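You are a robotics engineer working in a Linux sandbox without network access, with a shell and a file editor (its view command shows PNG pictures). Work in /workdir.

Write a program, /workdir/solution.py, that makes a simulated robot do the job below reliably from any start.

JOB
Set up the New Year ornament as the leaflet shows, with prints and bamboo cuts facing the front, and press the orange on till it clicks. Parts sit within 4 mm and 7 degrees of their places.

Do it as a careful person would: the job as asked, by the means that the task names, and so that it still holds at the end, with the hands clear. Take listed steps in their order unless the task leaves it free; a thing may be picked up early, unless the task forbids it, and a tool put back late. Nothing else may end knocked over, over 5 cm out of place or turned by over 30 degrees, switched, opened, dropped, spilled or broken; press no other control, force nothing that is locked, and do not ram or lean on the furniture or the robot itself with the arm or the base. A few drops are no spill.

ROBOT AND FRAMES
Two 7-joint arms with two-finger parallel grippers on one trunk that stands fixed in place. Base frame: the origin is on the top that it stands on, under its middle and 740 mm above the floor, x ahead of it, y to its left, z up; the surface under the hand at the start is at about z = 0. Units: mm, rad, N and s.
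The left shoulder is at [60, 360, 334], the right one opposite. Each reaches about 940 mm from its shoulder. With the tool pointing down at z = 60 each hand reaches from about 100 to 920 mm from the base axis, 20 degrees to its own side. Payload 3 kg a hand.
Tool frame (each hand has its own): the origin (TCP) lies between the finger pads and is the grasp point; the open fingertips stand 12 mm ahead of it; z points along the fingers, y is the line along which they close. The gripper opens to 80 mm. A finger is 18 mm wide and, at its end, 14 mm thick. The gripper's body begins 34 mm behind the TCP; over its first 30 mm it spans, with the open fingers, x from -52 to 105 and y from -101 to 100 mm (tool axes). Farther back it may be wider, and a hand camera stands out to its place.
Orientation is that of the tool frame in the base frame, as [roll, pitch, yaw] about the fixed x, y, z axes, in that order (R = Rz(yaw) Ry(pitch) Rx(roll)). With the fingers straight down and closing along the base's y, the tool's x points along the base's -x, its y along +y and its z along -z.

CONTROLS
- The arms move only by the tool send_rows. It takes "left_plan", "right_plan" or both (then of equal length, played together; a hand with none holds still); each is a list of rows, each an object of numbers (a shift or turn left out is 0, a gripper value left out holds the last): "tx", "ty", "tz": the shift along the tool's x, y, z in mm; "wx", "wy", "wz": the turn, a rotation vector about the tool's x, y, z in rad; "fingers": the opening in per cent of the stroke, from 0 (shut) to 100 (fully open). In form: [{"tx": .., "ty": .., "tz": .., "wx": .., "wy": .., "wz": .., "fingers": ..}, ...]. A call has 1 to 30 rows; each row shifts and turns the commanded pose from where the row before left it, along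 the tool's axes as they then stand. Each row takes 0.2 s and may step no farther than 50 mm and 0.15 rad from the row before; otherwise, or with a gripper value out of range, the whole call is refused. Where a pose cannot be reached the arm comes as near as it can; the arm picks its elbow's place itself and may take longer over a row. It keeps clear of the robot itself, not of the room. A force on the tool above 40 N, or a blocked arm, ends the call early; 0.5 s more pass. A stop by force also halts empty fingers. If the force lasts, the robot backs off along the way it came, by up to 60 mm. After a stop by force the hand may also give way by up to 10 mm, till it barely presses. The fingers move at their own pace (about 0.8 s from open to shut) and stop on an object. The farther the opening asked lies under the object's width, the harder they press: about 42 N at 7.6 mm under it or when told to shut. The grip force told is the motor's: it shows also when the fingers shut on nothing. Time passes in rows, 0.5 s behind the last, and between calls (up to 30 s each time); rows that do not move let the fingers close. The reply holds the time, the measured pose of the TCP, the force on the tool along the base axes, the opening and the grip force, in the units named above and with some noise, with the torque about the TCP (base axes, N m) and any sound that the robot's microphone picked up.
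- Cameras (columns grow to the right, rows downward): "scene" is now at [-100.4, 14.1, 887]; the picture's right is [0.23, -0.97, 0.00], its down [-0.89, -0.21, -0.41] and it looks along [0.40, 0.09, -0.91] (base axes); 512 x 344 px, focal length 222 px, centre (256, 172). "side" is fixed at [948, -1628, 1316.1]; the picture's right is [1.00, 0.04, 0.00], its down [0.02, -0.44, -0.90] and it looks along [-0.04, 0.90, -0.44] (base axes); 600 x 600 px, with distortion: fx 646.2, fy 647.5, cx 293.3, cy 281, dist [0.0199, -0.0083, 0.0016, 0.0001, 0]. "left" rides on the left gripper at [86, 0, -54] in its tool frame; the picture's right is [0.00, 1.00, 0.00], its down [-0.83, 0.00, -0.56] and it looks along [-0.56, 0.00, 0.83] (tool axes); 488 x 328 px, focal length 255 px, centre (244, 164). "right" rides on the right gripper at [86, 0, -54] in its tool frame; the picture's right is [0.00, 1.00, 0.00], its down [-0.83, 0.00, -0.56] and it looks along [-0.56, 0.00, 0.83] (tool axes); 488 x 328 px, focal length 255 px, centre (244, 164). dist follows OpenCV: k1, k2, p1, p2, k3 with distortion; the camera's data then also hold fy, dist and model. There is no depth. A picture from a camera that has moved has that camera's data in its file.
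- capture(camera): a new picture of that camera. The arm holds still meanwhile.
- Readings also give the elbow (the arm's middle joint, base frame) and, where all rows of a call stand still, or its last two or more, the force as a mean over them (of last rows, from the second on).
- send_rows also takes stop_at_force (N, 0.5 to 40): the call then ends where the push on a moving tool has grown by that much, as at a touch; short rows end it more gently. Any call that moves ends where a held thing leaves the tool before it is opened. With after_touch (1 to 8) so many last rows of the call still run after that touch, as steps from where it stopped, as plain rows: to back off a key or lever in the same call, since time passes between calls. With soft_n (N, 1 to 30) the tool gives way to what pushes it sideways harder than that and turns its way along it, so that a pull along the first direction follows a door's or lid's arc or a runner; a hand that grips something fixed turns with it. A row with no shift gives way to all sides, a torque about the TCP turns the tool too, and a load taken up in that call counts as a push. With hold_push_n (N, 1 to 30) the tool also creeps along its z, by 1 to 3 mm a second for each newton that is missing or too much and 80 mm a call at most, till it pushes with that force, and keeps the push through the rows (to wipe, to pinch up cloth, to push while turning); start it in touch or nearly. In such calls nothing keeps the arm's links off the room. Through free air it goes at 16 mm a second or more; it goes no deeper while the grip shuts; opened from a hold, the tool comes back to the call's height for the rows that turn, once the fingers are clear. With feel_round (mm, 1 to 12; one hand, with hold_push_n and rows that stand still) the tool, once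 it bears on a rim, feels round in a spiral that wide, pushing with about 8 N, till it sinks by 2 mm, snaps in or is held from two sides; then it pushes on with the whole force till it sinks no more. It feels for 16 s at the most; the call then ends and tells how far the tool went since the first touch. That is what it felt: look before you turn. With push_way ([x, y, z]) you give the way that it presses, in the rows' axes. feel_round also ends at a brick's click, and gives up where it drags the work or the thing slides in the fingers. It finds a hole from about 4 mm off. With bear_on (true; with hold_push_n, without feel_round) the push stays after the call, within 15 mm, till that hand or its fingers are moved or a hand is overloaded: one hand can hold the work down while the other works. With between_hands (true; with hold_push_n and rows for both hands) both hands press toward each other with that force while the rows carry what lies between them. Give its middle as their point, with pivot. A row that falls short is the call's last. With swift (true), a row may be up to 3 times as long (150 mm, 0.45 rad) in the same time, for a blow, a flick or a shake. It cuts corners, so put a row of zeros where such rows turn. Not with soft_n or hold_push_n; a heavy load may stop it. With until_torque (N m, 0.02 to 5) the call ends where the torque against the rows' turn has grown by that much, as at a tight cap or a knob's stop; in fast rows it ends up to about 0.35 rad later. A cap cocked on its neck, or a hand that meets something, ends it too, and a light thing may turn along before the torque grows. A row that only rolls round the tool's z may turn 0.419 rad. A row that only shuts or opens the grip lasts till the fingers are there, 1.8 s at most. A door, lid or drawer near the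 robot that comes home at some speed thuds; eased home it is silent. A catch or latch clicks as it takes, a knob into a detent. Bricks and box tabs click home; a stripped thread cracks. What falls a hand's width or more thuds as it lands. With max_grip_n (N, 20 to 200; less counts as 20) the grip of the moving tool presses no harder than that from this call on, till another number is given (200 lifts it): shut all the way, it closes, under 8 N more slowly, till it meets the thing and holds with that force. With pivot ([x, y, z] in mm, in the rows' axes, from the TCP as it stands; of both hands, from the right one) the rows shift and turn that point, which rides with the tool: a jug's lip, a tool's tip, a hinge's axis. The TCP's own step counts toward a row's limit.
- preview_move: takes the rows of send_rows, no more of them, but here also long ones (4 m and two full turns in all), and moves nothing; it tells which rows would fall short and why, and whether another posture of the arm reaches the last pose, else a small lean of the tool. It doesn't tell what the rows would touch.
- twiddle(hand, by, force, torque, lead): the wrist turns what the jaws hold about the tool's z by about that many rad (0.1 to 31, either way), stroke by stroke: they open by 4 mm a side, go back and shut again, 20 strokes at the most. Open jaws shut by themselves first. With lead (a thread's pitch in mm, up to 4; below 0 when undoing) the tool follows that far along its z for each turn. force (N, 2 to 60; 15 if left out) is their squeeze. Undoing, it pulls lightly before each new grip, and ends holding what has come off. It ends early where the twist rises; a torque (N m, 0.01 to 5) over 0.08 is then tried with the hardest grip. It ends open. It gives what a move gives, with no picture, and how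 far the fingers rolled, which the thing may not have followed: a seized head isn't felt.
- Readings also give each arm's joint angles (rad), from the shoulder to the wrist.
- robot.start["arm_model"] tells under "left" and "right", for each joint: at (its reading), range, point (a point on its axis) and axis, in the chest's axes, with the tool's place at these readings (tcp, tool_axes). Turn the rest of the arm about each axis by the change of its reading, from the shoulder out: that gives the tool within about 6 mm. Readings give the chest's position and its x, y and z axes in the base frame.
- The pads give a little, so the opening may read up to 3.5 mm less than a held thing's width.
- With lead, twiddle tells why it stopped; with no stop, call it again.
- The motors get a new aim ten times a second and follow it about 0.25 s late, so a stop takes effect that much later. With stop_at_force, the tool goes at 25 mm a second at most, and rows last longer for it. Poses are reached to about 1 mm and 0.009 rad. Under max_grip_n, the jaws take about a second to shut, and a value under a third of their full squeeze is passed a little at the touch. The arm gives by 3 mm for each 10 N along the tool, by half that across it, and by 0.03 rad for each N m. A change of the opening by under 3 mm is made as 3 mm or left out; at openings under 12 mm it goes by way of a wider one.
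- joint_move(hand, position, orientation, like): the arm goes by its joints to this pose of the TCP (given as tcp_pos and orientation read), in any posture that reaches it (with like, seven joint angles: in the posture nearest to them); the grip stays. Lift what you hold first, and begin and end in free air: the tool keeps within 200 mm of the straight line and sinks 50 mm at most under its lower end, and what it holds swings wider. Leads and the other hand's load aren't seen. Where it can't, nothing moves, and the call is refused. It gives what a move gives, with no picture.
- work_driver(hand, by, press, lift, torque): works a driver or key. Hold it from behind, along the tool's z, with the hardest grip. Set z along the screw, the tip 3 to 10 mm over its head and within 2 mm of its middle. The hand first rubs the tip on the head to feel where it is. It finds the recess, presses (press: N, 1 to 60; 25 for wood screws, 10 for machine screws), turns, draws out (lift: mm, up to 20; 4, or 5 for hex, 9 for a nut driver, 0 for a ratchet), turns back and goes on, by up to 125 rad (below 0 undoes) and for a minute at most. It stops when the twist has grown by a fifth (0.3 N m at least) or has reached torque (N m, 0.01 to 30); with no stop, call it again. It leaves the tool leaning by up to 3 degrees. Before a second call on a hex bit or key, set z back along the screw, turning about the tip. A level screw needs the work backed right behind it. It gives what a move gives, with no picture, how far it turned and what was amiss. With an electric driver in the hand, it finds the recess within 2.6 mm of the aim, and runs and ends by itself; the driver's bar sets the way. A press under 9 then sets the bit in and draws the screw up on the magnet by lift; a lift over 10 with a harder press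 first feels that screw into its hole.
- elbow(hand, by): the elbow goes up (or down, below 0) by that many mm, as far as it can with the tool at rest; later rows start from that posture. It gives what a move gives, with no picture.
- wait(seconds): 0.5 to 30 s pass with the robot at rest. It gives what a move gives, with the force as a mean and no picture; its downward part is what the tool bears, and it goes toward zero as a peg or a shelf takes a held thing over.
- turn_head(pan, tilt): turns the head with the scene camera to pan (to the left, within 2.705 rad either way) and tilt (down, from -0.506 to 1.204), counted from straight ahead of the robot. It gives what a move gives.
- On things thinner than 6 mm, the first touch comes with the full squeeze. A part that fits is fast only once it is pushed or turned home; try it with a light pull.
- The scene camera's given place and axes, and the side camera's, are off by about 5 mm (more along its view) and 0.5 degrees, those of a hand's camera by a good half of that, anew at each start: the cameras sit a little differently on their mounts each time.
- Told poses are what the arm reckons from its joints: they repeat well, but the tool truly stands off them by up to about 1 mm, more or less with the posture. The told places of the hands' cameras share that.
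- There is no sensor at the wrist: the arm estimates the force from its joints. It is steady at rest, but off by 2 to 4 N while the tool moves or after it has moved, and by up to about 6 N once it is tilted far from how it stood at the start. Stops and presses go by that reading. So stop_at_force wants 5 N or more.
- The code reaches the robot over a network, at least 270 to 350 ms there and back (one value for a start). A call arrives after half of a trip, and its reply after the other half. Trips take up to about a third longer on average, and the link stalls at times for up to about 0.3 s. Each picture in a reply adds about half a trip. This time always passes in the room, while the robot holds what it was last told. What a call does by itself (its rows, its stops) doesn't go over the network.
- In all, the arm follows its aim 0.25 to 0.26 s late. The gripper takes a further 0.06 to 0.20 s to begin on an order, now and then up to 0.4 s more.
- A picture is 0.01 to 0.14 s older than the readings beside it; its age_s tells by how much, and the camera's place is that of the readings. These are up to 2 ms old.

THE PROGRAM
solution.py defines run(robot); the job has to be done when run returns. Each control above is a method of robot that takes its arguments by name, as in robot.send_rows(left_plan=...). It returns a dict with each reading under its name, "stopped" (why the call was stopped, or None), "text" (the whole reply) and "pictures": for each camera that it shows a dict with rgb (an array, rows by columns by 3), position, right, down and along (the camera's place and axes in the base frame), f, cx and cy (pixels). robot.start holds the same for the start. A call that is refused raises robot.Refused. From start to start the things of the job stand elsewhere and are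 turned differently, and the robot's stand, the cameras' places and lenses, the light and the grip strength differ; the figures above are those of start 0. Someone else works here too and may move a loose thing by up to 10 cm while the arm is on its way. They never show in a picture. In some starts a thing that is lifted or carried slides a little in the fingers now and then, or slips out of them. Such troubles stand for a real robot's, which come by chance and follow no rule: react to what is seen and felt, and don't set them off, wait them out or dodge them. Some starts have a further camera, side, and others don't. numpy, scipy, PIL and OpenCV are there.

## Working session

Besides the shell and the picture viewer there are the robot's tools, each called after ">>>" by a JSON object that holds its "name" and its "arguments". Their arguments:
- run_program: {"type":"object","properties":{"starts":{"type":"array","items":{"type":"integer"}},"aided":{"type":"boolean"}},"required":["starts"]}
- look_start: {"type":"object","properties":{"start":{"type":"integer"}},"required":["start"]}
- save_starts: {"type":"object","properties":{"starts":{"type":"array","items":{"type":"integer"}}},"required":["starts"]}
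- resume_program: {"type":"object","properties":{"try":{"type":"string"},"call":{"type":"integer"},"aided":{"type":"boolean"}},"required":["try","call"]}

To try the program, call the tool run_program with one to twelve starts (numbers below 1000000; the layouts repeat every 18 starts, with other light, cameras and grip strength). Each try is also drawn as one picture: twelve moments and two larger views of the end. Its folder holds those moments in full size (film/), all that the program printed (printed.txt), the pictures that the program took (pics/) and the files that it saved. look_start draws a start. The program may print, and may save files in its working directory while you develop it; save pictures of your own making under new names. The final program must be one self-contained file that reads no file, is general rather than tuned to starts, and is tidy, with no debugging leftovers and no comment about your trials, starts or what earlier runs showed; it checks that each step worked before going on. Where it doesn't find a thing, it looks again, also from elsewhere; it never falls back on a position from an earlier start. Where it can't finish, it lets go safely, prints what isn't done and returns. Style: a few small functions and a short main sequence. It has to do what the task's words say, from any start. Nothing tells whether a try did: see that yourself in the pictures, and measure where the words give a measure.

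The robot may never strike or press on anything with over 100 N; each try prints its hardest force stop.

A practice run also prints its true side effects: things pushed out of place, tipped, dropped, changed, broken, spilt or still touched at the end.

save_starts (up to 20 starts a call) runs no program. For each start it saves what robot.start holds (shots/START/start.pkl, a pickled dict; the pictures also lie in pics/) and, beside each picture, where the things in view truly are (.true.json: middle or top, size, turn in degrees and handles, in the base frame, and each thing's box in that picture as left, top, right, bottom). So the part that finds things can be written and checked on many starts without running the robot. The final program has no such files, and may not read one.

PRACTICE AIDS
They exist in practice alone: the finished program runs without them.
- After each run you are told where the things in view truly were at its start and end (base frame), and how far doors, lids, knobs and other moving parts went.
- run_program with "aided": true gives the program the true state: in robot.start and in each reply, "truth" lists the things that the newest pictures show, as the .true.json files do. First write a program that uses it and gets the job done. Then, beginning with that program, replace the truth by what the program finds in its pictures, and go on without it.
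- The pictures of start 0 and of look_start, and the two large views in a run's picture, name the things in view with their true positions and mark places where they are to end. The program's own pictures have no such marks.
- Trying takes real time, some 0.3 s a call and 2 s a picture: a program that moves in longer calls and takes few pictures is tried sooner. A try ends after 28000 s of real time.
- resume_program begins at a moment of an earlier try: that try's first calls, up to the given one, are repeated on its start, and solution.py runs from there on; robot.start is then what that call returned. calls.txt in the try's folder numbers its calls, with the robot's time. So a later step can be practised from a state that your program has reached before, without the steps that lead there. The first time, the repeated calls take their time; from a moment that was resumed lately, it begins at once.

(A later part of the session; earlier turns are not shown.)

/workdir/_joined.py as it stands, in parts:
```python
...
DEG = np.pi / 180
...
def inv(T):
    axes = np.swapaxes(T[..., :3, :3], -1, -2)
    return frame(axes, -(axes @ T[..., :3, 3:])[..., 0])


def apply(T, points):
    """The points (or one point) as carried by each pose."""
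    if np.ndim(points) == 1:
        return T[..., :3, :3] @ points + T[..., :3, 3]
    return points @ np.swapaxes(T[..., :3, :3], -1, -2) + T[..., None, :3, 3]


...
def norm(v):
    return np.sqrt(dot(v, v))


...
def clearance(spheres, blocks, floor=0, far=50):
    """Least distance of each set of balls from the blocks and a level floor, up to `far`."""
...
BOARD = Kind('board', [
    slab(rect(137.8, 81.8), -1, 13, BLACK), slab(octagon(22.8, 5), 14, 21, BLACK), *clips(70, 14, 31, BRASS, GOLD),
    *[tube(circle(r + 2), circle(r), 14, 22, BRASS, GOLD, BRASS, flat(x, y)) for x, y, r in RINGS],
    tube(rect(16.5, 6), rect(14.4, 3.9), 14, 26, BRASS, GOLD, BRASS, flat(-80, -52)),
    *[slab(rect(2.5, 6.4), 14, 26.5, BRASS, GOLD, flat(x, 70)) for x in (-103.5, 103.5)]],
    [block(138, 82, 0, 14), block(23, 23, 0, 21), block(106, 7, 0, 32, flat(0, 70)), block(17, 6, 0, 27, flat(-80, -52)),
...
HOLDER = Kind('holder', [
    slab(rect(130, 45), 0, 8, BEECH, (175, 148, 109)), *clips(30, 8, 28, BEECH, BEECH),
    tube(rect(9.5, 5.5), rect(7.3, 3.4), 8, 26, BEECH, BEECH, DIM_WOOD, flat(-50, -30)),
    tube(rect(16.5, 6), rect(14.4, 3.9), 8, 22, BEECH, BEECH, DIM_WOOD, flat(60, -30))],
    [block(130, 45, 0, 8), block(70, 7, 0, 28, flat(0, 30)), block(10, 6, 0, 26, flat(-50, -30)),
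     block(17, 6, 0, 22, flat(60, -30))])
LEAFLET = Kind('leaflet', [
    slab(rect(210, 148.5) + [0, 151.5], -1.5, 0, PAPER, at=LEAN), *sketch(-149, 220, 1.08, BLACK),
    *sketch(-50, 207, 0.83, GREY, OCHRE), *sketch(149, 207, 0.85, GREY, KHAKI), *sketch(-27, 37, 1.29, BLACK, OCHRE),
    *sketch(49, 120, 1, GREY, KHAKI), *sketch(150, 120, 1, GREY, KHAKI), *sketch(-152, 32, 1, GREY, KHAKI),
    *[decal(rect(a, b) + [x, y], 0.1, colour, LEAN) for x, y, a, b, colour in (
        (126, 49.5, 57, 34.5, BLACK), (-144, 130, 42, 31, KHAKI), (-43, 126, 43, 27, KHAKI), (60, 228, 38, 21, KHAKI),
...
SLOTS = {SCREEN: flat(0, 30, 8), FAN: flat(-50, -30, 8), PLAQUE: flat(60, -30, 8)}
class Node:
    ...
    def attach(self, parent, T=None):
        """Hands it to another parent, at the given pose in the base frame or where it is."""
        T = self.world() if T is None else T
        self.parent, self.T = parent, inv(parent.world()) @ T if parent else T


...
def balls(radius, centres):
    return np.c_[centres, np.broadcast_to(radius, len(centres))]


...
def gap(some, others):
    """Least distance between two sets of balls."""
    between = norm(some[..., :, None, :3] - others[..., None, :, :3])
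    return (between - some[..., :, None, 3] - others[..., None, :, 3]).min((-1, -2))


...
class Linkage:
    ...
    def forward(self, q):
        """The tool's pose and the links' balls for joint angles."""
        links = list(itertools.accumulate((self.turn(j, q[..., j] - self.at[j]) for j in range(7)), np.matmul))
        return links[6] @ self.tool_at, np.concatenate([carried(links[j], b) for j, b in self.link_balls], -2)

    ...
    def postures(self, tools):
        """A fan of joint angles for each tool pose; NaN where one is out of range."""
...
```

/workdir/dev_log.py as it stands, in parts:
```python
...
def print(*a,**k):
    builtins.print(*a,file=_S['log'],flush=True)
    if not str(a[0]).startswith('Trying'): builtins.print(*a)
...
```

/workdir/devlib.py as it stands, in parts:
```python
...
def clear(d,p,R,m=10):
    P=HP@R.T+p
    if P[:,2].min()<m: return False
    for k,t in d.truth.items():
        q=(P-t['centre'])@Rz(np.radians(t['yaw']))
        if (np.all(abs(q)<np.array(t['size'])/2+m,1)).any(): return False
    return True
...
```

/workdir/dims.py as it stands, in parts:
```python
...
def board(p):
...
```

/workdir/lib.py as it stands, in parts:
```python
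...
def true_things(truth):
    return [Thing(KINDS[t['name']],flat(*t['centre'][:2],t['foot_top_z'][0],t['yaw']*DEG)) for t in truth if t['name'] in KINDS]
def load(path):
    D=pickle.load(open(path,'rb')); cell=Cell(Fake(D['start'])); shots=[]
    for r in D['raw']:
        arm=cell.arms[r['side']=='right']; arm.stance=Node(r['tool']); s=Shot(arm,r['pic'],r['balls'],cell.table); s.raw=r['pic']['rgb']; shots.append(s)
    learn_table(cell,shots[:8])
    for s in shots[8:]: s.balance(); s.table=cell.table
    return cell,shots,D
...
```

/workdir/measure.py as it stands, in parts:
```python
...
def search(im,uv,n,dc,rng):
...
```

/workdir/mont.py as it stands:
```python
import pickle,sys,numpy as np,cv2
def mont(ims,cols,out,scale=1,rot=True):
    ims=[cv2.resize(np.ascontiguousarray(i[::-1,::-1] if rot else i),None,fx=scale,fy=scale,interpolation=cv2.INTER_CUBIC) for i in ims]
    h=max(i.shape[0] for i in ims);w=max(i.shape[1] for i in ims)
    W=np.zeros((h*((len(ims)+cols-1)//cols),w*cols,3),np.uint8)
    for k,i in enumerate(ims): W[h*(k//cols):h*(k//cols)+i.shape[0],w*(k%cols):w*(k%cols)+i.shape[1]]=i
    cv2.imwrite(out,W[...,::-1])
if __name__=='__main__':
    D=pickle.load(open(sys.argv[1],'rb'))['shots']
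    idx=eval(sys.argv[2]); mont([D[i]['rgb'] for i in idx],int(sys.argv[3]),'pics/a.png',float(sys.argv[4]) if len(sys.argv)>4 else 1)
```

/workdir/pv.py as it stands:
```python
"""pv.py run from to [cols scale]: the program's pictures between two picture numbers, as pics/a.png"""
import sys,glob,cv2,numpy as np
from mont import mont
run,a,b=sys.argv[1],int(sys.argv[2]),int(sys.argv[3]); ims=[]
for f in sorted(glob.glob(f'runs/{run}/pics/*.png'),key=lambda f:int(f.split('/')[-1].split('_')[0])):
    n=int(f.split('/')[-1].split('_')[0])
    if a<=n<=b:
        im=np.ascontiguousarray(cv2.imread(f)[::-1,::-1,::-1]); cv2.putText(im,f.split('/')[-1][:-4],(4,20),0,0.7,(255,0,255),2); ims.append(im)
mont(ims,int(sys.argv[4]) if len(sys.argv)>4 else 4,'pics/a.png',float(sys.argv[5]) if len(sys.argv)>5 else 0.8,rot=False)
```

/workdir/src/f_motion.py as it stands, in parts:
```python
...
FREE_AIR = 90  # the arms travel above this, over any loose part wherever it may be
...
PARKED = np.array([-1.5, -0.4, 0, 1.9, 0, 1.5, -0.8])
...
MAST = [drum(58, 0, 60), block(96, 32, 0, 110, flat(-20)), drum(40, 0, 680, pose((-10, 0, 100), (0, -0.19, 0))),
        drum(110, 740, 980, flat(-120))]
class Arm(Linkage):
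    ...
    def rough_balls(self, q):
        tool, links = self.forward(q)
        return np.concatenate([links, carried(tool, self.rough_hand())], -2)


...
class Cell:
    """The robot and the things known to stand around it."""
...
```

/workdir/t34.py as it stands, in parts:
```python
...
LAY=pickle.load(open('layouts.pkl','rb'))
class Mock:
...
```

```bash
cd /workdir && sed -n '1190,1208p' runs/025_start68/calls.txt | cut -c1-60 | tr '\n' ';'; ls runs/025_start68/pics/*.png | sed 's/.*\///' | sort -n | tail -24 | tr '\n' ' '; python pv.py 025_start68 1325 1500 5 0.6
```

```text
1190 2467.6 s capture;1191 2481.9 s joint_move;1192 2485.2 s joint_move;1193 2488.1 s joint_move;1194 2490.2 s joint_move;1195 2493.3 s joint_move;1196 2494.8 s joint_move;1197 2496.2 s wait;1198 2496.6 s capture;1199 2500.6 s joint_move;1200 2502.0 s wait;1201 2502.3 s capture;1202 2510.4 s joint_move;1203 2513.5 s joint_move;1204 2514.8 s wait;1205 2515.2 s capture;1206 2534.9 s joint_move;1207 2537.9 s joint_move;1208 2539.3 s wait;1245_right.png 1246_left.png 1256_right.png 1259_right.png 1262_right.png 1280_right.png 1283_right.png 1291_left.png 1294_left.png 1298_left.png 1302_left.png 1310_right.png 1318_left.png 1326_right.png 1329_right.png 1332_right.png 1335_right.png 1338_right.png 1344_left.png 1348_left.png 1351_left.png 1355_left.png 1358_left.png 1362_left.png 
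```

View /workdir/pics/a.png

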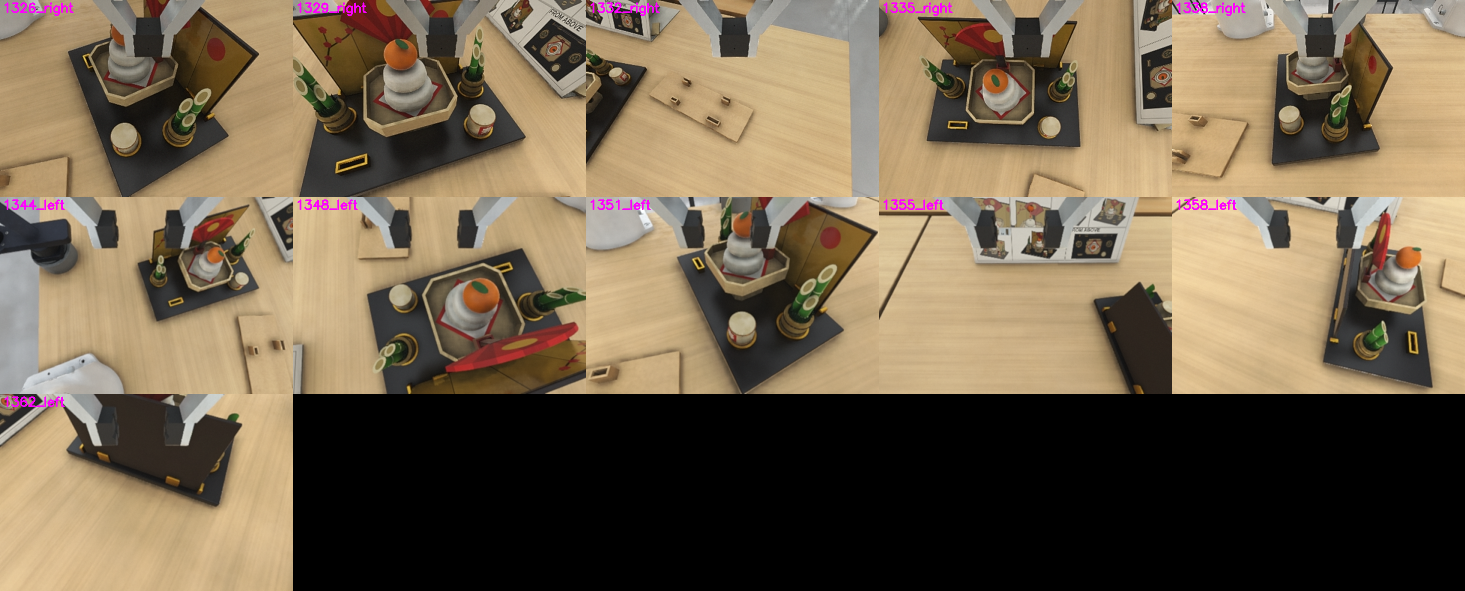

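```bash
cd /workdir && export OMP_NUM_THREADS=1 OPENBLAS_NUM_THREADS=1 && cat > t72.py <<'E'
from t34 import *
def q_of(run,n,k=0):
    D=pickle.load(open(f'runs/{run}/s{n:03d}.pkl','rb')); s=D['shots'][k]; st=pickle.load(open('shots/%d/start.pkl'%(int(run.split('start')[1])%18),'rb')); cell=Cell(Mock(st))
    arm=cell.arms[s['side']=='right']; Q=arm.postures(s['tool']); Q=Q[~np.isnan(Q[:,0])]; L=arm.forward(Q)[1]
    d=norm(L[:,:,None,:3]-s['balls'][None,None,:,:3]).min(2).sum(1); return cell,arm,Q[d.argmin()],s['tool'],D
def parts(cell,arm,q):
    sp=arm.rough_balls(q); g=lambda a,b:gap(sp[a],sp[b])
    return 'own1 %.0f own2 %.0f mast %.0f base %.0f'%(g(slice(0,5),slice(12,None)),g(slice(5,10),slice(16,None)),clearance(sp[None,5:],MAST,-np.inf,300)[0],clearance(sp[None,5:],cell.arms[0].base+cell.arms[1].base,-np.inf,300)[0])
if __name__=='__main__':
  for run,ns in (('025_start68',(135,136,137,141,143,147,149,155,157,161,163,167,169,174,176,180,182,186,187,188)),('025_start61',(81,82,83,90,91,92,99,100))):
    for n in ns:
        cell,arm,q,T,D=q_of(run,n); print(run[-2:],n,arm.side,T[:3,3].round(),T[:3,2],q,parts(cell,arm,q))
E
python t72.py; grep -B3 -A1 -E "fell short|blocked" runs/025_start72/log.txt runs/025_start71/log.txt -h | grep -v -E "guesses|^Trying" | cut -c1-210
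```

```text
68 135 right [ 183. -542.  124.] [-0.01 -0.17 -0.99] [ 1.07  0.28 -2.11  2.86 -2.68 -0.31 -2.96] own1 17 own2 177 mast 272 base 23
68 136 right [ 183. -543.  115.] [-0.01 -0.17 -0.99] [ 0.99  0.25 -2.02  2.86 -2.68 -0.28 -2.96] own1 14 own2 180 mast 283 base 23
68 137 right [ 183. -543.  115.] [-0.01 -0.17 -0.99] [ 0.99  0.25 -2.02  2.86 -2.68 -0.28 -2.96] own1 14 own2 180 mast 283 base 23
68 141 right [ 182. -544.  124.] [-0.09 -0.33 -0.94] [ 1.67  0.14 -2.    2.97  2.31 -0.29 -0.84] own1 20 own2 179 mast 238 base 8
68 143 right [ 182. -544.  119.] [-0.09 -0.33 -0.94] [ 1.45  0.16 -1.77  2.97  2.32 -0.26 -0.84] own1 9 own2 181 mast 243 base 8
68 147 right [ 182. -546.  125.] [-0.09 -0.33 -0.94] [ 1.44  0.2  -1.83  2.93  2.51 -0.27 -1.08] own1 10 own2 180 mast 243 base 8
68 149 right [ 182. -546.  122.] [-0.09 -0.33 -0.94] [-1.72 -0.18  1.36  2.94  2.43 -0.26 -0.96] own1 9 own2 181 mast 244 base 8
68 155 right [ 184. -543.  124.] [-0.02 -0.18 -0.98] [-2.11 -0.31  1.04  2.88 -2.58 -0.32 -3.08] own1 16 own2 176 mast 268 base 24
68 157 right [ 183. -543.  112.] [-0.02 -0.18 -0.98] [ 0.96  0.25 -1.99  2.86 -2.66 -0.26 -2.96] own1 13 own2 181 mast 285 base 25
68 161 right [ 181. -543.  124.] [-0.01 -0.17 -0.98] [ 1.05  0.3  -2.13  2.88 -2.61 -0.32 -3.08] own1 16 own2 177 mast 267 base 21
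68 163 right [ 181. -543.  116.] [-0.01 -0.17 -0.98] [ 0.98  0.27 -2.05  2.88 -2.6  -0.29 -3.08] own1 13 own2 179 mast 277 base 21
68 167 right [ 183. -542.  124.] [-0.01 -0.17 -0.98] [ 1.05  0.31 -2.12  2.88 -2.59 -0.32 -3.08] own1 15 own2 176 mast 266 base 22
68 169 right [ 182. -542.  115.] [-0.02 -0.18 -0.98] [-2.16 -0.28  1.1   2.88 -2.58 -0.28 -3.08] own1 12 own2 179 mast 277 base 23
68 174 right [ 182. -544.  125.] [-0.14 -0.31 -0.94] [ 1.15  0.22 -1.62  2.86  2.71 -0.31 -1.2 ] own1 14 own2 177 mast 262 base 1
68 176 right [ 183. -544.  102.] [-0.14 -0.31 -0.94] [-2.49 -0.12  2.23  2.98  2.1  -0.29 -0.37] own1 16 own2 179 mast 274 base 1
68 180 right [ 181. -544.  124.] [-0.01 -0.17 -0.98] [ 1.01  0.33 -2.12  2.9  -2.51 -0.33 -3.2 ] own1 14 own2 176 mast 265 base 22
68 182 right [ 181. -543.  115.] [-0.02 -0.18 -0.98] [ 0.95  0.3  -2.06  2.9  -2.5  -0.29 -3.2 ] own1 12 own2 179 mast 275 base 22
68 186 right [ 182. -544.  124.] [-0.04 -0.16 -0.99] [ 0.99  0.29 -2.    2.84 -2.71 -0.33 -2.72] own1 21 own2 175 mast 278 base 16
68 187 right [ 181. -543.   61.] [-0.05 -0.17 -0.98] [ 0.05  0.2  -1.14  2.88 -2.41 -0.08 -3.08] own1 40 own2 195 mast 300 base 13
68 188 right [ 181. -544.   30.] [-0.05 -0.16 -0.99] [ 2.49 -0.24  2.71  2.83 -2.5   0.04 -2.96] own1 87 own2 202 mast 300 base 13
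61 81 left [284. 222. 190.] [ 0.14 -0.48 -0.86] [-1.66  0.78  2.15  2.88  2.44 -0.43 -3.31] own1 28 own2 167 mast 234 base 62
61 82 left [284. 223. 190.] [ 0.14 -0.48 -0.86] [-1.66  0.79  2.15  2.88  2.43 -0.43 -3.31] own1 28 own2 167 mast 235 base 62
61 83 left [283. 222. 190.] [ 0.14 -0.48 -0.87] [-2.44  0.27  2.35  2.9  -2.34 -0.46  1.04] own1 51 own2 164 mast 234 base 62
61 90 left [283. 222. 170.] [ 0.2  -0.27 -0.94] [ 0.26 -0.26 -0.1   2.88 -2.47 -0.35  1.74] own1 80 own2 174 mast 198 base 39
61 91 left [283. 222. 170.] [ 0.2  -0.27 -0.94] [ 0.13 -0.26 -0.    2.89 -2.38 -0.36  1.62] own1 73 own2 173 mast 191 base 39
61 92 left [283. 223. 170.] [ 0.2  -0.27 -0.94] [-0.04 -0.28  0.14  2.92 -2.28 -0.39  1.51] own1 63 own2 170 mast 180 base 39
61 99 right [283. 222. 170.] [ 0.15 -0.31 -0.94] [ 0.52  0.83  0.97  1.63 -0.86  1.44 -3.43] own1 361 own2 214 mast 201 base 52
61 100 right [283. 222.  72.] [ 0.15 -0.31 -0.94] [-2.45 -0.88 -2.43  1.64 -0.83  1.23 -3.43] own1 361 own2 221 mast 180 base 50
    REFUSED left from [-0.94, -0.02, 1.19, 2.82, -0.9, -0.3, -0.53] to [-1.18, 0.11, 1.68, 2.89, -1.3, -0.42, -0.16] other [-1.5, -0.4, -0.0, 1.9, -0.0, 1.5, -0.8] room 17.044364670678817 load foot joint_move w
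    REFUSED left from [-0.94, -0.02, 1.19, 2.82, -0.9, -0.3, -0.53] to [-1.06, 0.04, 1.43, 2.85, -1.1, -0.36, -0.35] other [-1.5, -0.4, -0.0, 1.9, -0.0, 1.5, -0.8] room 12.582551689737159 load foot joint_move w
    REFUSED left from [-0.83, 0.03, 1.2, 2.84, -1.16, -0.37, -0.29] to [-1.18, 0.11, 1.68, 2.89, -1.3, -0.42, -0.16] other [-1.5, -0.4, -0.0, 1.9, -0.0, 1.5, -0.8] room 17.044364670678817 load foot joint_move w
    stopped: send_rows stopped in row 3 (left hand): the arm was blocked (arm near the robot's body); the command
        TROUBLE the left arm was stopped in row 3 (left hand): the arm was blocked (arm near the robot's body); the commanded pose is now the measured one c148
--
    REFUSED left from [-0.98, 0.43, 0.28, 2.05, 0.87, 0.65, -2.0] to [-0.86, 0.37, 0.41, 2.11, 0.79, 0.84, -2.11] other [0.93, 0.43, 0.42, 1.92, -0.19, 1.19, -3.07] room -4.120798107019425 load None joint_move 
    REFUSED left from [-1.0, 0.4, 0.56, 2.12, 0.72, 0.81, -2.06] to [-0.75, 0.31, 0.54, 2.18, 0.72, 1.03, -2.22] other [0.93, 0.43, 0.42, 1.92, -0.19, 1.19, -3.07] room -3.610372709030486 load None joint_move w
        TROUBLE the right hand fell short c549
--
    REFUSED left from [-1.27, -0.75, 0.85, 2.18, 0.79, 1.85, -0.86] to [-1.15, -0.86, 0.73, 2.15, 0.57, 1.7, -0.81] other [0.93, 0.43, 0.42, 1.92, -0.19, 1.19, -3.06] room -8.882792440044867 load None joint_mov
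    REFUSED left from [-1.27, -0.75, 0.85, 2.17, 0.79, 1.86, -0.86] to [-1.03, -0.97, 0.62, 2.13, 0.35, 1.55, -0.75] other [0.93, 0.43, 0.42, 1.92, -0.19, 1.19, -3.06] room -3.288422128103292 load None joint_mo
        TROUBLE the right hand fell short c573
--
    REFUSED left from [-2.44, -1.18, -2.1, 1.03, -0.78, 1.58, -2.49] to [-2.41, -1.27, -1.97, 0.94, -0.95, 1.68, -2.61] other [-1.49, -0.4, -0.01, 1.9, -0.0, 1.5, -0.8] room 3.163580520233154 load None joint_mo
    REFUSED left from [-2.44, -1.18, -2.1, 1.03, -0.78, 1.58, -2.49] to [-2.43, -1.22, -2.03, 0.99, -0.87, 1.63, -2.55] other [-1.49, -0.4, -0.01, 1.9, -0.0, 1.5, -0.8] room 12.502352532248352 load None joint_m
    REFUSED left from [-2.45, -1.26, -1.95, 0.99, -0.95, 1.66, -2.53] to [-2.41, -1.27, -1.97, 0.94, -0.95, 1.68, -2.61] other [-1.49, -0.4, -0.01, 1.9, -0.0, 1.5, -0.8] room 3.163580520233154 load None joint_m
    stopped: send_rows stopped in row 1 (right hand): the arm was blocked (upper arm on the other arm); the comma
        TROUBLE the left arm was stopped in row 1 (right hand): the arm was blocked (upper arm on the other arm); the commanded pose is now the measured one c673
112 c685 t1938 bamboo study merit 1.26 l0.86/227 miss   
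```

```bash
cd /workdir && export OMP_NUM_THREADS=1 OPENBLAS_NUM_THREADS=1 && cat > t73.py <<'E'
from t72 import *
import re
for d in sorted(glob.glob('runs/02[135]_start*')):
    if not os.path.exists(d+'/log.txt'): continue
    L=[l for l in open(d+'/log.txt') if not re.search('guesses|^Trying|REFUSED',l)]; run=d[5:]
    for i,l in enumerate(L):
        m=re.match(r' *(\d+) c\d+ t\d+ (.*?) (take|watch) merit',l)
        if not m or ' %s merit'%m[3] in L[i-1]: continue
        if 'inserted' in L[i-1] or 'stopped' in L[i-1]: continue
        try: cell,arm,q,T,D=q_of(run,int(m[1]))
        except Exception as e: continue
        nxt=''.join(L[i+1:i+(4 if m[3]=='take' else 3)]); bad=re.search('fell short|blocked|left 0.0|right 0.0',nxt)
        w=apply(T@inv(arm.tool_at),arm.points[4]) - arm.points[0]
        if q[3]>2.72 or bad: print(run[1:3],run[9:],m[1],m[2][:6],m[3],arm.side[0],'q4 %.2f q5 %.1f q6 %.2f'%(q[3],q[4],q[5]),'r %.0f'%norm(w[:2]),parts(cell,arm,q),bad[0] if bad else '')
E
python t73.py | sort -k8 | cut -c1-130
```

```text
23 12 166 bamboo watch r q4 1.48 q5 -0.4 q6 1.82 r 630 own1 357 own2 145 mast 137 base 95 blocked
25 72 91 tub watch r q4 1.92 q5 -0.2 q6 1.19 r 701 own1 356 own2 223 mast 134 base 41 fell short
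25 72 92 tub watch r q4 1.92 q5 -0.2 q6 1.19 r 701 own1 356 own2 223 mast 134 base 41 fell short
23 5 52 small  take l q4 2.72 q5 -1.1 q6 1.47 r 439 own1 80 own2 198 mast 300 base 123 
25 66 140 barrel watch r q4 2.72 q5 -1.2 q6 0.89 r 325 own1 76 own2 217 mast 218 base 119 
25 74 96 tub take r q4 2.72 q5 -2.2 q6 1.87 r 340 own1 88 own2 161 mast 87 base 97 
23 16 26 tray watch l q4 2.73 q5 -1.1 q6 0.91 r 342 own1 81 own2 227 mast 244 base 139 
23 8 130 plaque watch l q4 2.73 q5 -1.2 q6 0.66 r 347 own1 75 own2 225 mast 235 base 118 
21 10 17 screen watch l q4 2.73 q5 0.1 q6 0.73 r 310 own1 195 own2 223 mast 183 base 166 
21 9 23 tray take l q4 2.73 q5 1.1 q6 2.04 r 272 own1 75 own2 125 mast 282 base 51 
23 14 156 plaque take r q4 2.73 q5 1.2 q6 0.83 r 284 own1 131 own2 204 mast 147 base 145 
25 66 87 tub watch r q4 2.74 q5 -1.0 q6 0.73 r 351 own1 84 own2 226 mast 70 base 134 
23 16 84 tub take r q4 2.74 q5 -1.1 q6 1.47 r 438 own1 74 own2 178 mast 144 base 117 
25 66 47 large  watch r q4 2.74 q5 -1.2 q6 0.74 r 304 own1 72 own2 225 mast 140 base 114 
21 17 132 plaque take r q4 2.74 q5 0.2 q6 -0.07 r 306 own1 183 own2 195 mast 261 base 168 
25 71 139 plaque take r q4 2.74 q5 0.2 q6 -0.08 r 305 own1 181 own2 195 mast 262 base 167 
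21 6 94 bamboo take l q4 2.74 q5 2.5 q6 0.55 r 325 own1 87 own2 212 mast 103 base 121 
25 61 21 screen watch l q4 2.75 q5 -0.3 q6 0.93 r 330 own1 178 own2 227 mast 229 base 176 
23 11 21 screen watch l q4 2.75 q5 -0.6 q6 0.81 r 401 own1 144 own2 227 mast 211 base 174 
21 16 85 tub take r q4 2.75 q5 -1.1 q6 1.36 r 437 own1 73 own2 186 mast 139 base 123 
25 58 152 plaque take r q4 2.75 q5 -2.4 q6 -0.17 r 297 own1 59 own2 188 mast 102 base 91 
25 68 89 tub watch r q4 2.75 q5 -2.5 q6 -0.31 r 222 own1 57 own2 177 mast 94 base 99 
21 16 22 tray take l q4 2.75 q5 -2.6 q6 -0.40 r 211 own1 43 own2 170 mast 283 base 32 
23 16 22 tray take l q4 2.75 q5 -2.6 q6 -0.40 r 211 own1 44 own2 170 mast 283 base 33 
23 14 79 orange watch r q4 2.75 q5 0.6 q6 0.74 r 343 own1 147 own2 199 mast 132 base 173 
25 72 61 small  watch l q4 2.75 q5 0.7 q6 1.07 r 420 own1 140 own2 225 mast 133 base 147 
23 0 64 small  watch l q4 2.75 q5 0.7 q6 1.08 r 419 own1 139 own2 225 mast 133 base 147 
23 7 52 fan watch l q4 2.76 q5 -0.3 q6 0.88 r 322 own1 172 own2 227 mast 201 base 178 
25 61 51 fan watch l q4 2.76 q5 -0.3 q6 0.88 r 323 own1 174 own2 227 mast 202 base 179 
23 7 21 screen watch l q4 2.76 q5 -0.3 q6 0.92 r 328 own1 176 own2 227 mast 229 base 175 
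25 77 109 bamboo watch l q4 2.76 q5 -1.9 q6 0.77 r 391 own1 65 own2 227 mast 76 base 106 
23 5 112 bamboo watch l q4 2.76 q5 -1.9 q6 0.78 r 391 own1 65 own2 227 mast 77 base 106 
23 14 89 tub watch r q4 2.76 q5 -2.5 q6 -0.30 r 221 own1 56 own2 178 mast 96 base 98 
23 8 66 orange watch l q4 2.76 q5 0.6 q6 0.69 r 356 own1 150 own2 226 mast 144 base 194 
21 16 97 bamboo take l q4 2.77 q5 -2.0 q6 1.29 r 365 own1 62 own2 217 mast 64 base 95 
23 16 96 bamboo take l q4 2.77 q5 -2.0 q6 1.31 r 364 own1 61 own2 215 mast 63 base 94 
25 77 86 tub watch l q4 2.78 q5 -0.4 q6 0.23 r 301 own1 103 own2 198 mast 77 base 144 
23 16 107 bamboo take r q4 2.78 q5 -1.0 q6 0.53 r 392 own1 67 own2 205 mast 111 base 107 
25 68 79 orange watch r q4 2.78 q5 0.6 q6 0.72 r 303 own1 144 own2 197 mast 137 base 183 
23 12 249 bamboo watch r q4 2.78 q5 0.7 q6 0.58 r 393 own1 124 own2 224 mast 271 base 163 
25 72 51 fan watch l q4 2.79 q5 -0.0 q6 0.90 r 283 own1 167 own2 227 mast 107 base 139 
23 5 89 tub watch l q4 2.79 q5 -0.3 q6 0.22 r 299 own1 106 own2 198 mast 69 base 149 
25 71 79 tub watch l q4 2.79 q5 -1.0 q6 0.37 r 325 own1 63 own2 218 mast 226 base 111 
25 66 67 small  watch r q4 2.79 q5 -1.1 q6 0.82 r 291 own1 64 own2 221 mast 189 base 128 
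25 74 120 tub take l q4 2.79 q5 -1.2 q6 1.50 r 423 own1 57 own2 180 mast 95 base 97 
23 8 86 tub watch l q4 2.79 q5 -1.3 q6 0.94 r 269 own1 58 own2 192 mast 93 base 114 
23 11 114 bamboo watch l q4 2.79 q5 -2.4 q6 -0.20 r 283 own1 47 own2 186 mast 63 base 103 
23 12 269 bamboo watch r q4 2.79 q5 0.7 q6 0.57 r 391 own1 122 own2 224 mast 270 base 162 
21 10 97 bamboo take r q4 2.80 q5 -0.5 q6 0.59 r 364 own1 84 own2 203 mast 105 base 124 
25 58 91 tub watch l q4 2.80 q5 -1.8 q6 0.31 r 241 own1 49 own2 199 mast 207 base 84 
23 14 118 bamboo take l q4 2.80 q5 -2.6 q6 0.05 r 303 own1 33 own2 203 mast 84 base 82 
25 72 57 small  take l q4 2.81 q5 -1.1 q6 1.49 r 415 own1 52 own2 196 mast 300 base 102 
23 0 60 small  take l q4 2.81 q5 -1.2 q6 1.50 r 416 own1 53 own2 189 mast 300 base 101 
21 16 112 bamboo watch l q4 2.81 q5 -2.2 q6 -0.01 r 278 own1 52 own2 199 mast 62 base 101 
25 66 77 orange watch r q4 2.81 q5 0.6 q6 0.59 r 274 own1 137 own2 203 mast 144 base 176 
21 4 110 bamboo watch r q4 2.81 q5 0.7 q6 -0.05 r 357 own1 107 own2 197 mast 220 base 145 
25 58 124 bamboo watch r q4 2.81 q5 1.0 q6 0.22 r 358 own1 109 own2 212 mast 245 base 162 
23 2 111 bamboo take r q4 2.81 q5 1.0 q6 1.99 r 286 own1 55 own2 127 mast 174 base 35 
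21 13 22 tray take l q4 2.81 q5 1.2 q6 0.82 r 255 own1 106 own2 227 mast 184 base 119 
23 13 22 tray take l q4 2.81 q5 1.2 q6 0.83 r 253 own1 105 own2 227 mast 181 base 118 
25 69 100 bamboo watch l q4 2.81 q5 2.3 q6 -0.30 r 249 own1 48 own2 178 mast 259 base 83 
25 58 132 barrel take r q4 2.82 q5 -1.3 q6 1.00 r 312 own1 45 own2 220 mast 300 base 91 
23 7 156 plaque take r q4 2.82 q5 -1.8 q6 1.50 r 408 own1 44 own2 183 mast 300 base 54 
21 16 113 bamboo watch l q4 2.82 q5 -2.2 q6 0.22 r 280 own1 59 own2 212 mast 74 base 93 
23 8 105 bamboo take r q4 2.82 q5 -2.4 q6 -0.06 r 268 own1 40 own2 191 mast 164 base 76 
21 4 109 bamboo watch r q4 2.82 q5 0.9 q6 0.13 r 358 own1 105 own2 207 mast 237 base 155 
25 74 111 tub take l q4 2.82 q5 1.2 q6 1.47 r 413 own1 103 own2 208 mast 11 base 100 
23 16 63 orange take l q4 2.83 q5 -1.2 q6 1.24 r 412 own1 43 own2 208 mast 300 base 92 
21 16 65 orange take l q4 2.83 q5 -1.3 q6 1.30 r 412 own1 43 own2 201 mast 300 base 89 
25 61 121 bamboo watch l q4 2.83 q5 -2.5 q6 -0.42 r 201 own1 23 own2 168 mast 241 base 37 
25 60 59 small  watch l q4 2.83 q5 0.8 q6 0.77 r 313 own1 103 own2 209 mast 28 base 159 
23 3 27 tray take l q4 2.83 q5 1.2 q6 0.79 r 356 own1 101 own2 227 mast 183 base 120 
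25 60 69 orange watch l q4 2.84 q5 -0.6 q6 0.69 r 277 own1 109 own2 199 mast 252 base 139 
21 6 66 orange watch l q4 2.84 q5 -0.7 q6 0.64 r 407 own1 107 own2 225 mast 264 base 130 
23 7 128 bamboo watch l q4 2.84 q5 -2.5 q6 -0.42 r 199 own1 22 own2 168 mast 241 base 35 
25 68 186 barrel take r q4 2.84 q5 -2.7 q6 -0.33 r 199 own1 21 own2 175 mast 278 base 16 
23 8 116 barrel take r q4 2.85 q5 -1.1 q6 1.30 r 250 own1 41 own2 201 mast 300 base 87 
21 1 104 bamboo watch l q4 2.85 q5 0.1 q6 0.52 r 326 own1 93 own2 201 mast 300 base 112 
21 6 56 small  watch l q4 2.85 q5 0.6 q6 0.67 r 313 own1 100 own2 207 mast 66 base 159 
21 17 97 bamboo take r q4 2.86 q5 -0.5 q6 0.51 r 345 own1 67 own2 203 mast 69 base 98 
21 6 67 orange watch l q4 2.86 q5 -0.7 q6 0.47 r 410 own1 96 own2 221 mast 239 base 111 
25 68 135 barrel take r q4 2.86 q5 -2.7 q6 -0.31 r 178 own1 17 own2 177 mast 272 base 23 right 0.0
25 60 101 bamboo watch l q4 2.86 q5 0.1 q6 0.65 r 326 own1 91 own2 199 mast 300 base 122 
25 68 174 barrel take r q4 2.86 q5 2.7 q6 -0.31 r 222 own1 14 own2 177 mast 262 base 1 right 0.0
23 14 146 barrel take r q4 2.87 q5 -2.5 q6 -0.35 r 197 own1 20 own2 174 mast 272 base 19 
23 1 101 bamboo watch l q4 2.87 q5 0.0 q6 0.65 r 326 own1 87 own2 199 mast 300 base 117 
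21 1 103 bamboo watch l q4 2.87 q5 0.1 q6 0.70 r 325 own1 88 own2 199 mast 300 base 123 
25 69 26 tray watch l q4 2.87 q5 1.2 q6 1.22 r 271 own1 90 own2 205 mast 38 base 137 
21 15 26 tray watch l q4 2.87 q5 1.2 q6 1.24 r 271 own1 90 own2 204 mast 37 base 137 
25 61 90 tub watch l q4 2.88 q5 -2.5 q6 -0.35 r 147 own1 80 own2 174 mast 198 base 39 blocked
25 68 161 barrel take r q4 2.88 q5 -2.6 q6 -0.32 r 175 own1 16 own2 177 mast 267 base 21 right 0.0
25 68 167 barrel take r q4 2.88 q5 -2.6 q6 -0.32 r 177 own1 15 own2 176 mast 266 base 22 right 0.0
23 14 140 barrel take r q4 2.88 q5 -2.6 q6 -0.32 r 178 own1 16 own2 176 mast 268 base 23 right 0.0
25 68 155 barrel take r q4 2.88 q5 -2.6 q6 -0.32 r 179 own1 16 own2 176 mast 268 base 24 right 0.0
21 6 57 small  watch l q4 2.88 q5 0.6 q6 0.30 r 312 own1 83 own2 201 mast 78 base 124 
23 1 56 small  watch l q4 2.88 q5 1.1 q6 1.00 r 273 own1 85 own2 217 mast 18 base 142 
21 15 101 bamboo watch l q4 2.88 q5 2.3 q6 -0.14 r 243 own1 26 own2 191 mast 248 base 78 
25 61 81 tub watch l q4 2.88 q5 2.4 q6 -0.43 r 195 own1 28 own2 167 mast 234 base 62 fell short
25 61 82 tub watch l q4 2.88 q5 2.4 q6 -0.43 r 195 own1 28 own2 167 mast 235 base 62 fell short
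25 68 196 plaque take r q4 2.88 q5 2.5 q6 0.56 r 300 own1 40 own2 224 mast 114 base 77 
25 61 132 bamboo watch l q4 2.89 q5 -2.7 q6 -0.34 r 204 own1 10 own2 175 mast 193 base 32 fell short
21 1 60 small  watch l q4 2.89 q5 1.1 q6 0.97 r 272 own1 84 own2 218 mast 21 base 142 
21 15 27 tray watch l q4 2.89 q5 1.2 q6 0.68 r 270 own1 81 own2 226 mast 52 base 121 
21 1 61 small  watch l q4 2.89 q5 1.3 q6 0.52 r 273 own1 80 own2 217 mast 8 base 119 
25 61 83 tub watch l q4 2.90 q5 -2.3 q6 -0.46 r 195 own1 51 own2 164 mast 234 base 62 fell short
25 68 180 barrel take r q4 2.90 q5 -2.5 q6 -0.33 r 176 own1 14 own2 176 mast 265 base 22 right 0.0
21 15 56 small  watch l q4 2.90 q5 0.5 q6 0.70 r 311 own1 88 own2 202 mast 83 base 137 
23 7 82 tub watch l q4 2.90 q5 2.3 q6 -0.46 r 194 own1 27 own2 164 mast 234 base 61 
21 15 102 bamboo watch l q4 2.90 q5 2.3 q6 0.12 r 242 own1 23 own2 207 mast 231 base 64 
25 72 87 tub take r q4 2.91 q5 -1.0 q6 1.25 r 391 own1 31 own2 195 mast 300 base 86 
21 6 99 bamboo watch l q4 2.91 q5 0.4 q6 0.36 r 308 own1 74 own2 201 mast 300 base 109 
25 69 57 small  watch l q4 2.91 q5 1.0 q6 0.85 r 260 own1 80 own2 219 mast 43 base 142 
25 68 113 bamboo take l q4 2.92 q5 -2.4 q6 0.79 r 308 own1 37 own2 227 mast 179 base 70 
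25 61 133 bamboo watch l q4 2.93 q5 -2.4 q6 -0.31 r 204 own1 7 own2 177 mast 234 base 37 
21 6 98 bamboo watch l q4 2.93 q5 0.4 q6 0.51 r 309 own1 69 own2 201 mast 300 base 115 
25 63 25 tray take l q4 2.93 q5 1.2 q6 1.07 r 255 own1 68 own2 218 mast 94 base 91 
25 68 147 barrel take r q4 2.93 q5 2.5 q6 -0.27 r 199 own1 10 own2 180 mast 243 base 8 right 0.0
21 15 57 small  watch l q4 2.95 q5 -0.0 q6 0.30 r 311 own1 67 own2 197 mast 118 base 106 
23 11 91 tub watch l q4 2.95 q5 0.7 q6 0.63 r 287 own1 69 own2 207 mast 27 base 112 
23 12 81 large  watch r q4 2.96 q5 -0.9 q6 0.53 r 266 own1 24 own2 210 mast 168 base 66 
25 72 113 bamboo take r q4 2.97 q5 -1.1 q6 1.69 r 309 own1 18 own2 201 mast 91 base 19 
23 13 104 bamboo watch l q4 2.97 q5 0.7 q6 0.59 r 279 own1 64 own2 204 mast 300 base 96 
23 14 160 plaque watch r q4 2.97 q5 1.1 q6 1.09 r 224 own1 62 own2 189 mast 50 base 93 
25 68 141 barrel take r q4 2.97 q5 2.3 q6 -0.29 r 196 own1 20 own2 179 mast 238 base 8 right 0.0
23 11 31 tray watch l q4 2.98 q5 -1.2 q6 1.63 r 268 own1 17 own2 173 mast 65 base 44 
23 0 118 bamboo watch l q4 2.98 q5 1.1 q6 1.54 r 323 own1 55 own2 209 mast 101 base 31 
```

```bash
cd /workdir && export OMP_NUM_THREADS=1 OPENBLAS_NUM_THREADS=1 && cat > t74.py <<'E'
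"""carry statistics in the mock"""
from t34 import *
C=[]; cur=[]; RR=[]
_hop=S.Cell.hop
def hop(self,arm,q,*a):
    if arm.load:
        T=arm.forward(np.linspace(arm.q,q,5)[1:])[0]@arm.load.T; P=apply(T,arm.load.shape.middle)
        leaf=[t for t in self.things if t.kind is LEAFLET][0]; L=apply(inv(leaf.T),P); B=apply(inv(self.board.T),P)
        bad=(abs(L[:,0])<240)&(L[:,1]>-130)|(P[:,0]<40)|(P[:,0]>740)|(abs(P[:,1])>660)|(clearance(balls(20,P*[1,1,0]+40*Z)[:,None],self.body,-np.inf)<0)
        cur.append(np.c_[P[:,2],bad,(abs(B[:,0])<150)&(abs(B[:,1])<95),np.arccos(T[:,2,2].clip(-1,1))/DEG])
    _hop(self,arm,q,*a)
S.Cell.hop=hop
_grip=S.Cell.grip
def grip(self,arm,*a,**k):
    if cur: C.append(np.vstack(cur)); cur.clear()
    RR.append(norm((arm.forward(arm.q)[1][13,:2]-arm.points[0,:2]))); _grip(self,arm,*a,**k)
S.Cell.grip=grip
for n in [int(a) for a in sys.argv[1:] if a[0]!='-']:
    robot=Mock(pickle.load(open(f'shots/{n}/start.pkl','rb'))); t0=time.time(); C.clear(); RR.clear()
    def survey(cell):
        robot.cell=cell; cell.things=true_things(LAY[n%18]); cell.floor=FREE_AIR
        cell.board,cell.holder=[[t for t in cell.things if t.kind is k][0] for k in(BOARD,HOLDER)]
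        for t in cell.things:
            if t.kind in SLOTS: t.attach(cell.holder)
        for a in cell.arms: cell.hop(a,PARKED)
    S.survey=survey
    try: S.run(robot)
    except Exception: traceback.print_exc()
    A=np.vstack(C); print('L%d carries %d hops %.1f max %d | z mean %.0f max %.0f | bad %.0f%% board %.0f%% tilt>45 %.0f%% | rmin %.0f | moves %d, %.0fs'%(n,len(C),len(A)/4/len(C),max(map(len,C))/4,A[:,0].mean(),A[:,0].max(),A[:,1].mean()*100,A[:,2].mean()*100,(A[:,3]>45).mean()*100,min(RR),robot.n,time.time()-t0),flush=True)
E
(timeout 570 python t74.py 1 2 4 7 9 13 > o2.txt 2>&1 &) ; timeout 570 python t74.py 14 15 16 17 3 5; sleep 20; cat o2.txt
```

```text
L14 carries 14 hops 4.6 max 9 | z mean 278 max 739 | bad 18% board 19% tilt>45 22% | rmin 259 | moves 413, 57s
L15 carries 13 hops 3.5 max 6 | z mean 278 max 712 | bad 4% board 38% tilt>45 17% | rmin 257 | moves 363, 52s
L16 carries 13 hops 5.0 max 11 | z mean 286 max 785 | bad 18% board 28% tilt>45 25% | rmin 264 | moves 385, 49s
L17 carries 13 hops 3.5 max 8 | z mean 232 max 459 | bad 0% board 43% tilt>45 4% | rmin 277 | moves 375, 48s
   None shift from [419.  36.] 2 to [397.35  48.5 ] 2 force [0. 0. 0.]
L3 carries 13 hops 3.6 max 9 | z mean 246 max 762 | bad 13% board 35% tilt>45 1% | rmin 279 | moves 358, 53s
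   barrel aside to [400. 240.]
L5 carries 14 hops 4.2 max 6 | z mean 247 max 616 | bad 11% board 31% tilt>45 15% | rmin 271 | moves 414, 65s
L1 carries 13 hops 3.4 max 8 | z mean 239 max 575 | bad 1% board 48% tilt>45 16% | rmin 258 | moves 356, 44s
L2 carries 13 hops 3.7 max 7 | z mean 271 max 699 | bad 15% board 31% tilt>45 9% | rmin 288 | moves 380, 53s
L4 carries 13 hops 2.9 max 4 | z mean 220 max 495 | bad 1% board 44% tilt>45 1% | rmin 331 | moves 369, 55s
   None shift from [166. 121.] -84 to [276. 121.] -84 force [0. 0. 0.]
L7 carries 13 hops 4.5 max 10 | z mean 241 max 582 | bad 6% board 34% tilt>45 22% | rmin 253 | moves 391, 58s
L9 carries 13 hops 2.5 max 4 | z mean 204 max 393 | bad 8% board 52% tilt>45 0% | rmin 309 | moves 342, 42s
L13 carries 13 hops 3.8 max 10 | z mean 253 max 556 | bad 11% board 37% tilt>45 14% | rmin 245 | moves 362, 55s
```

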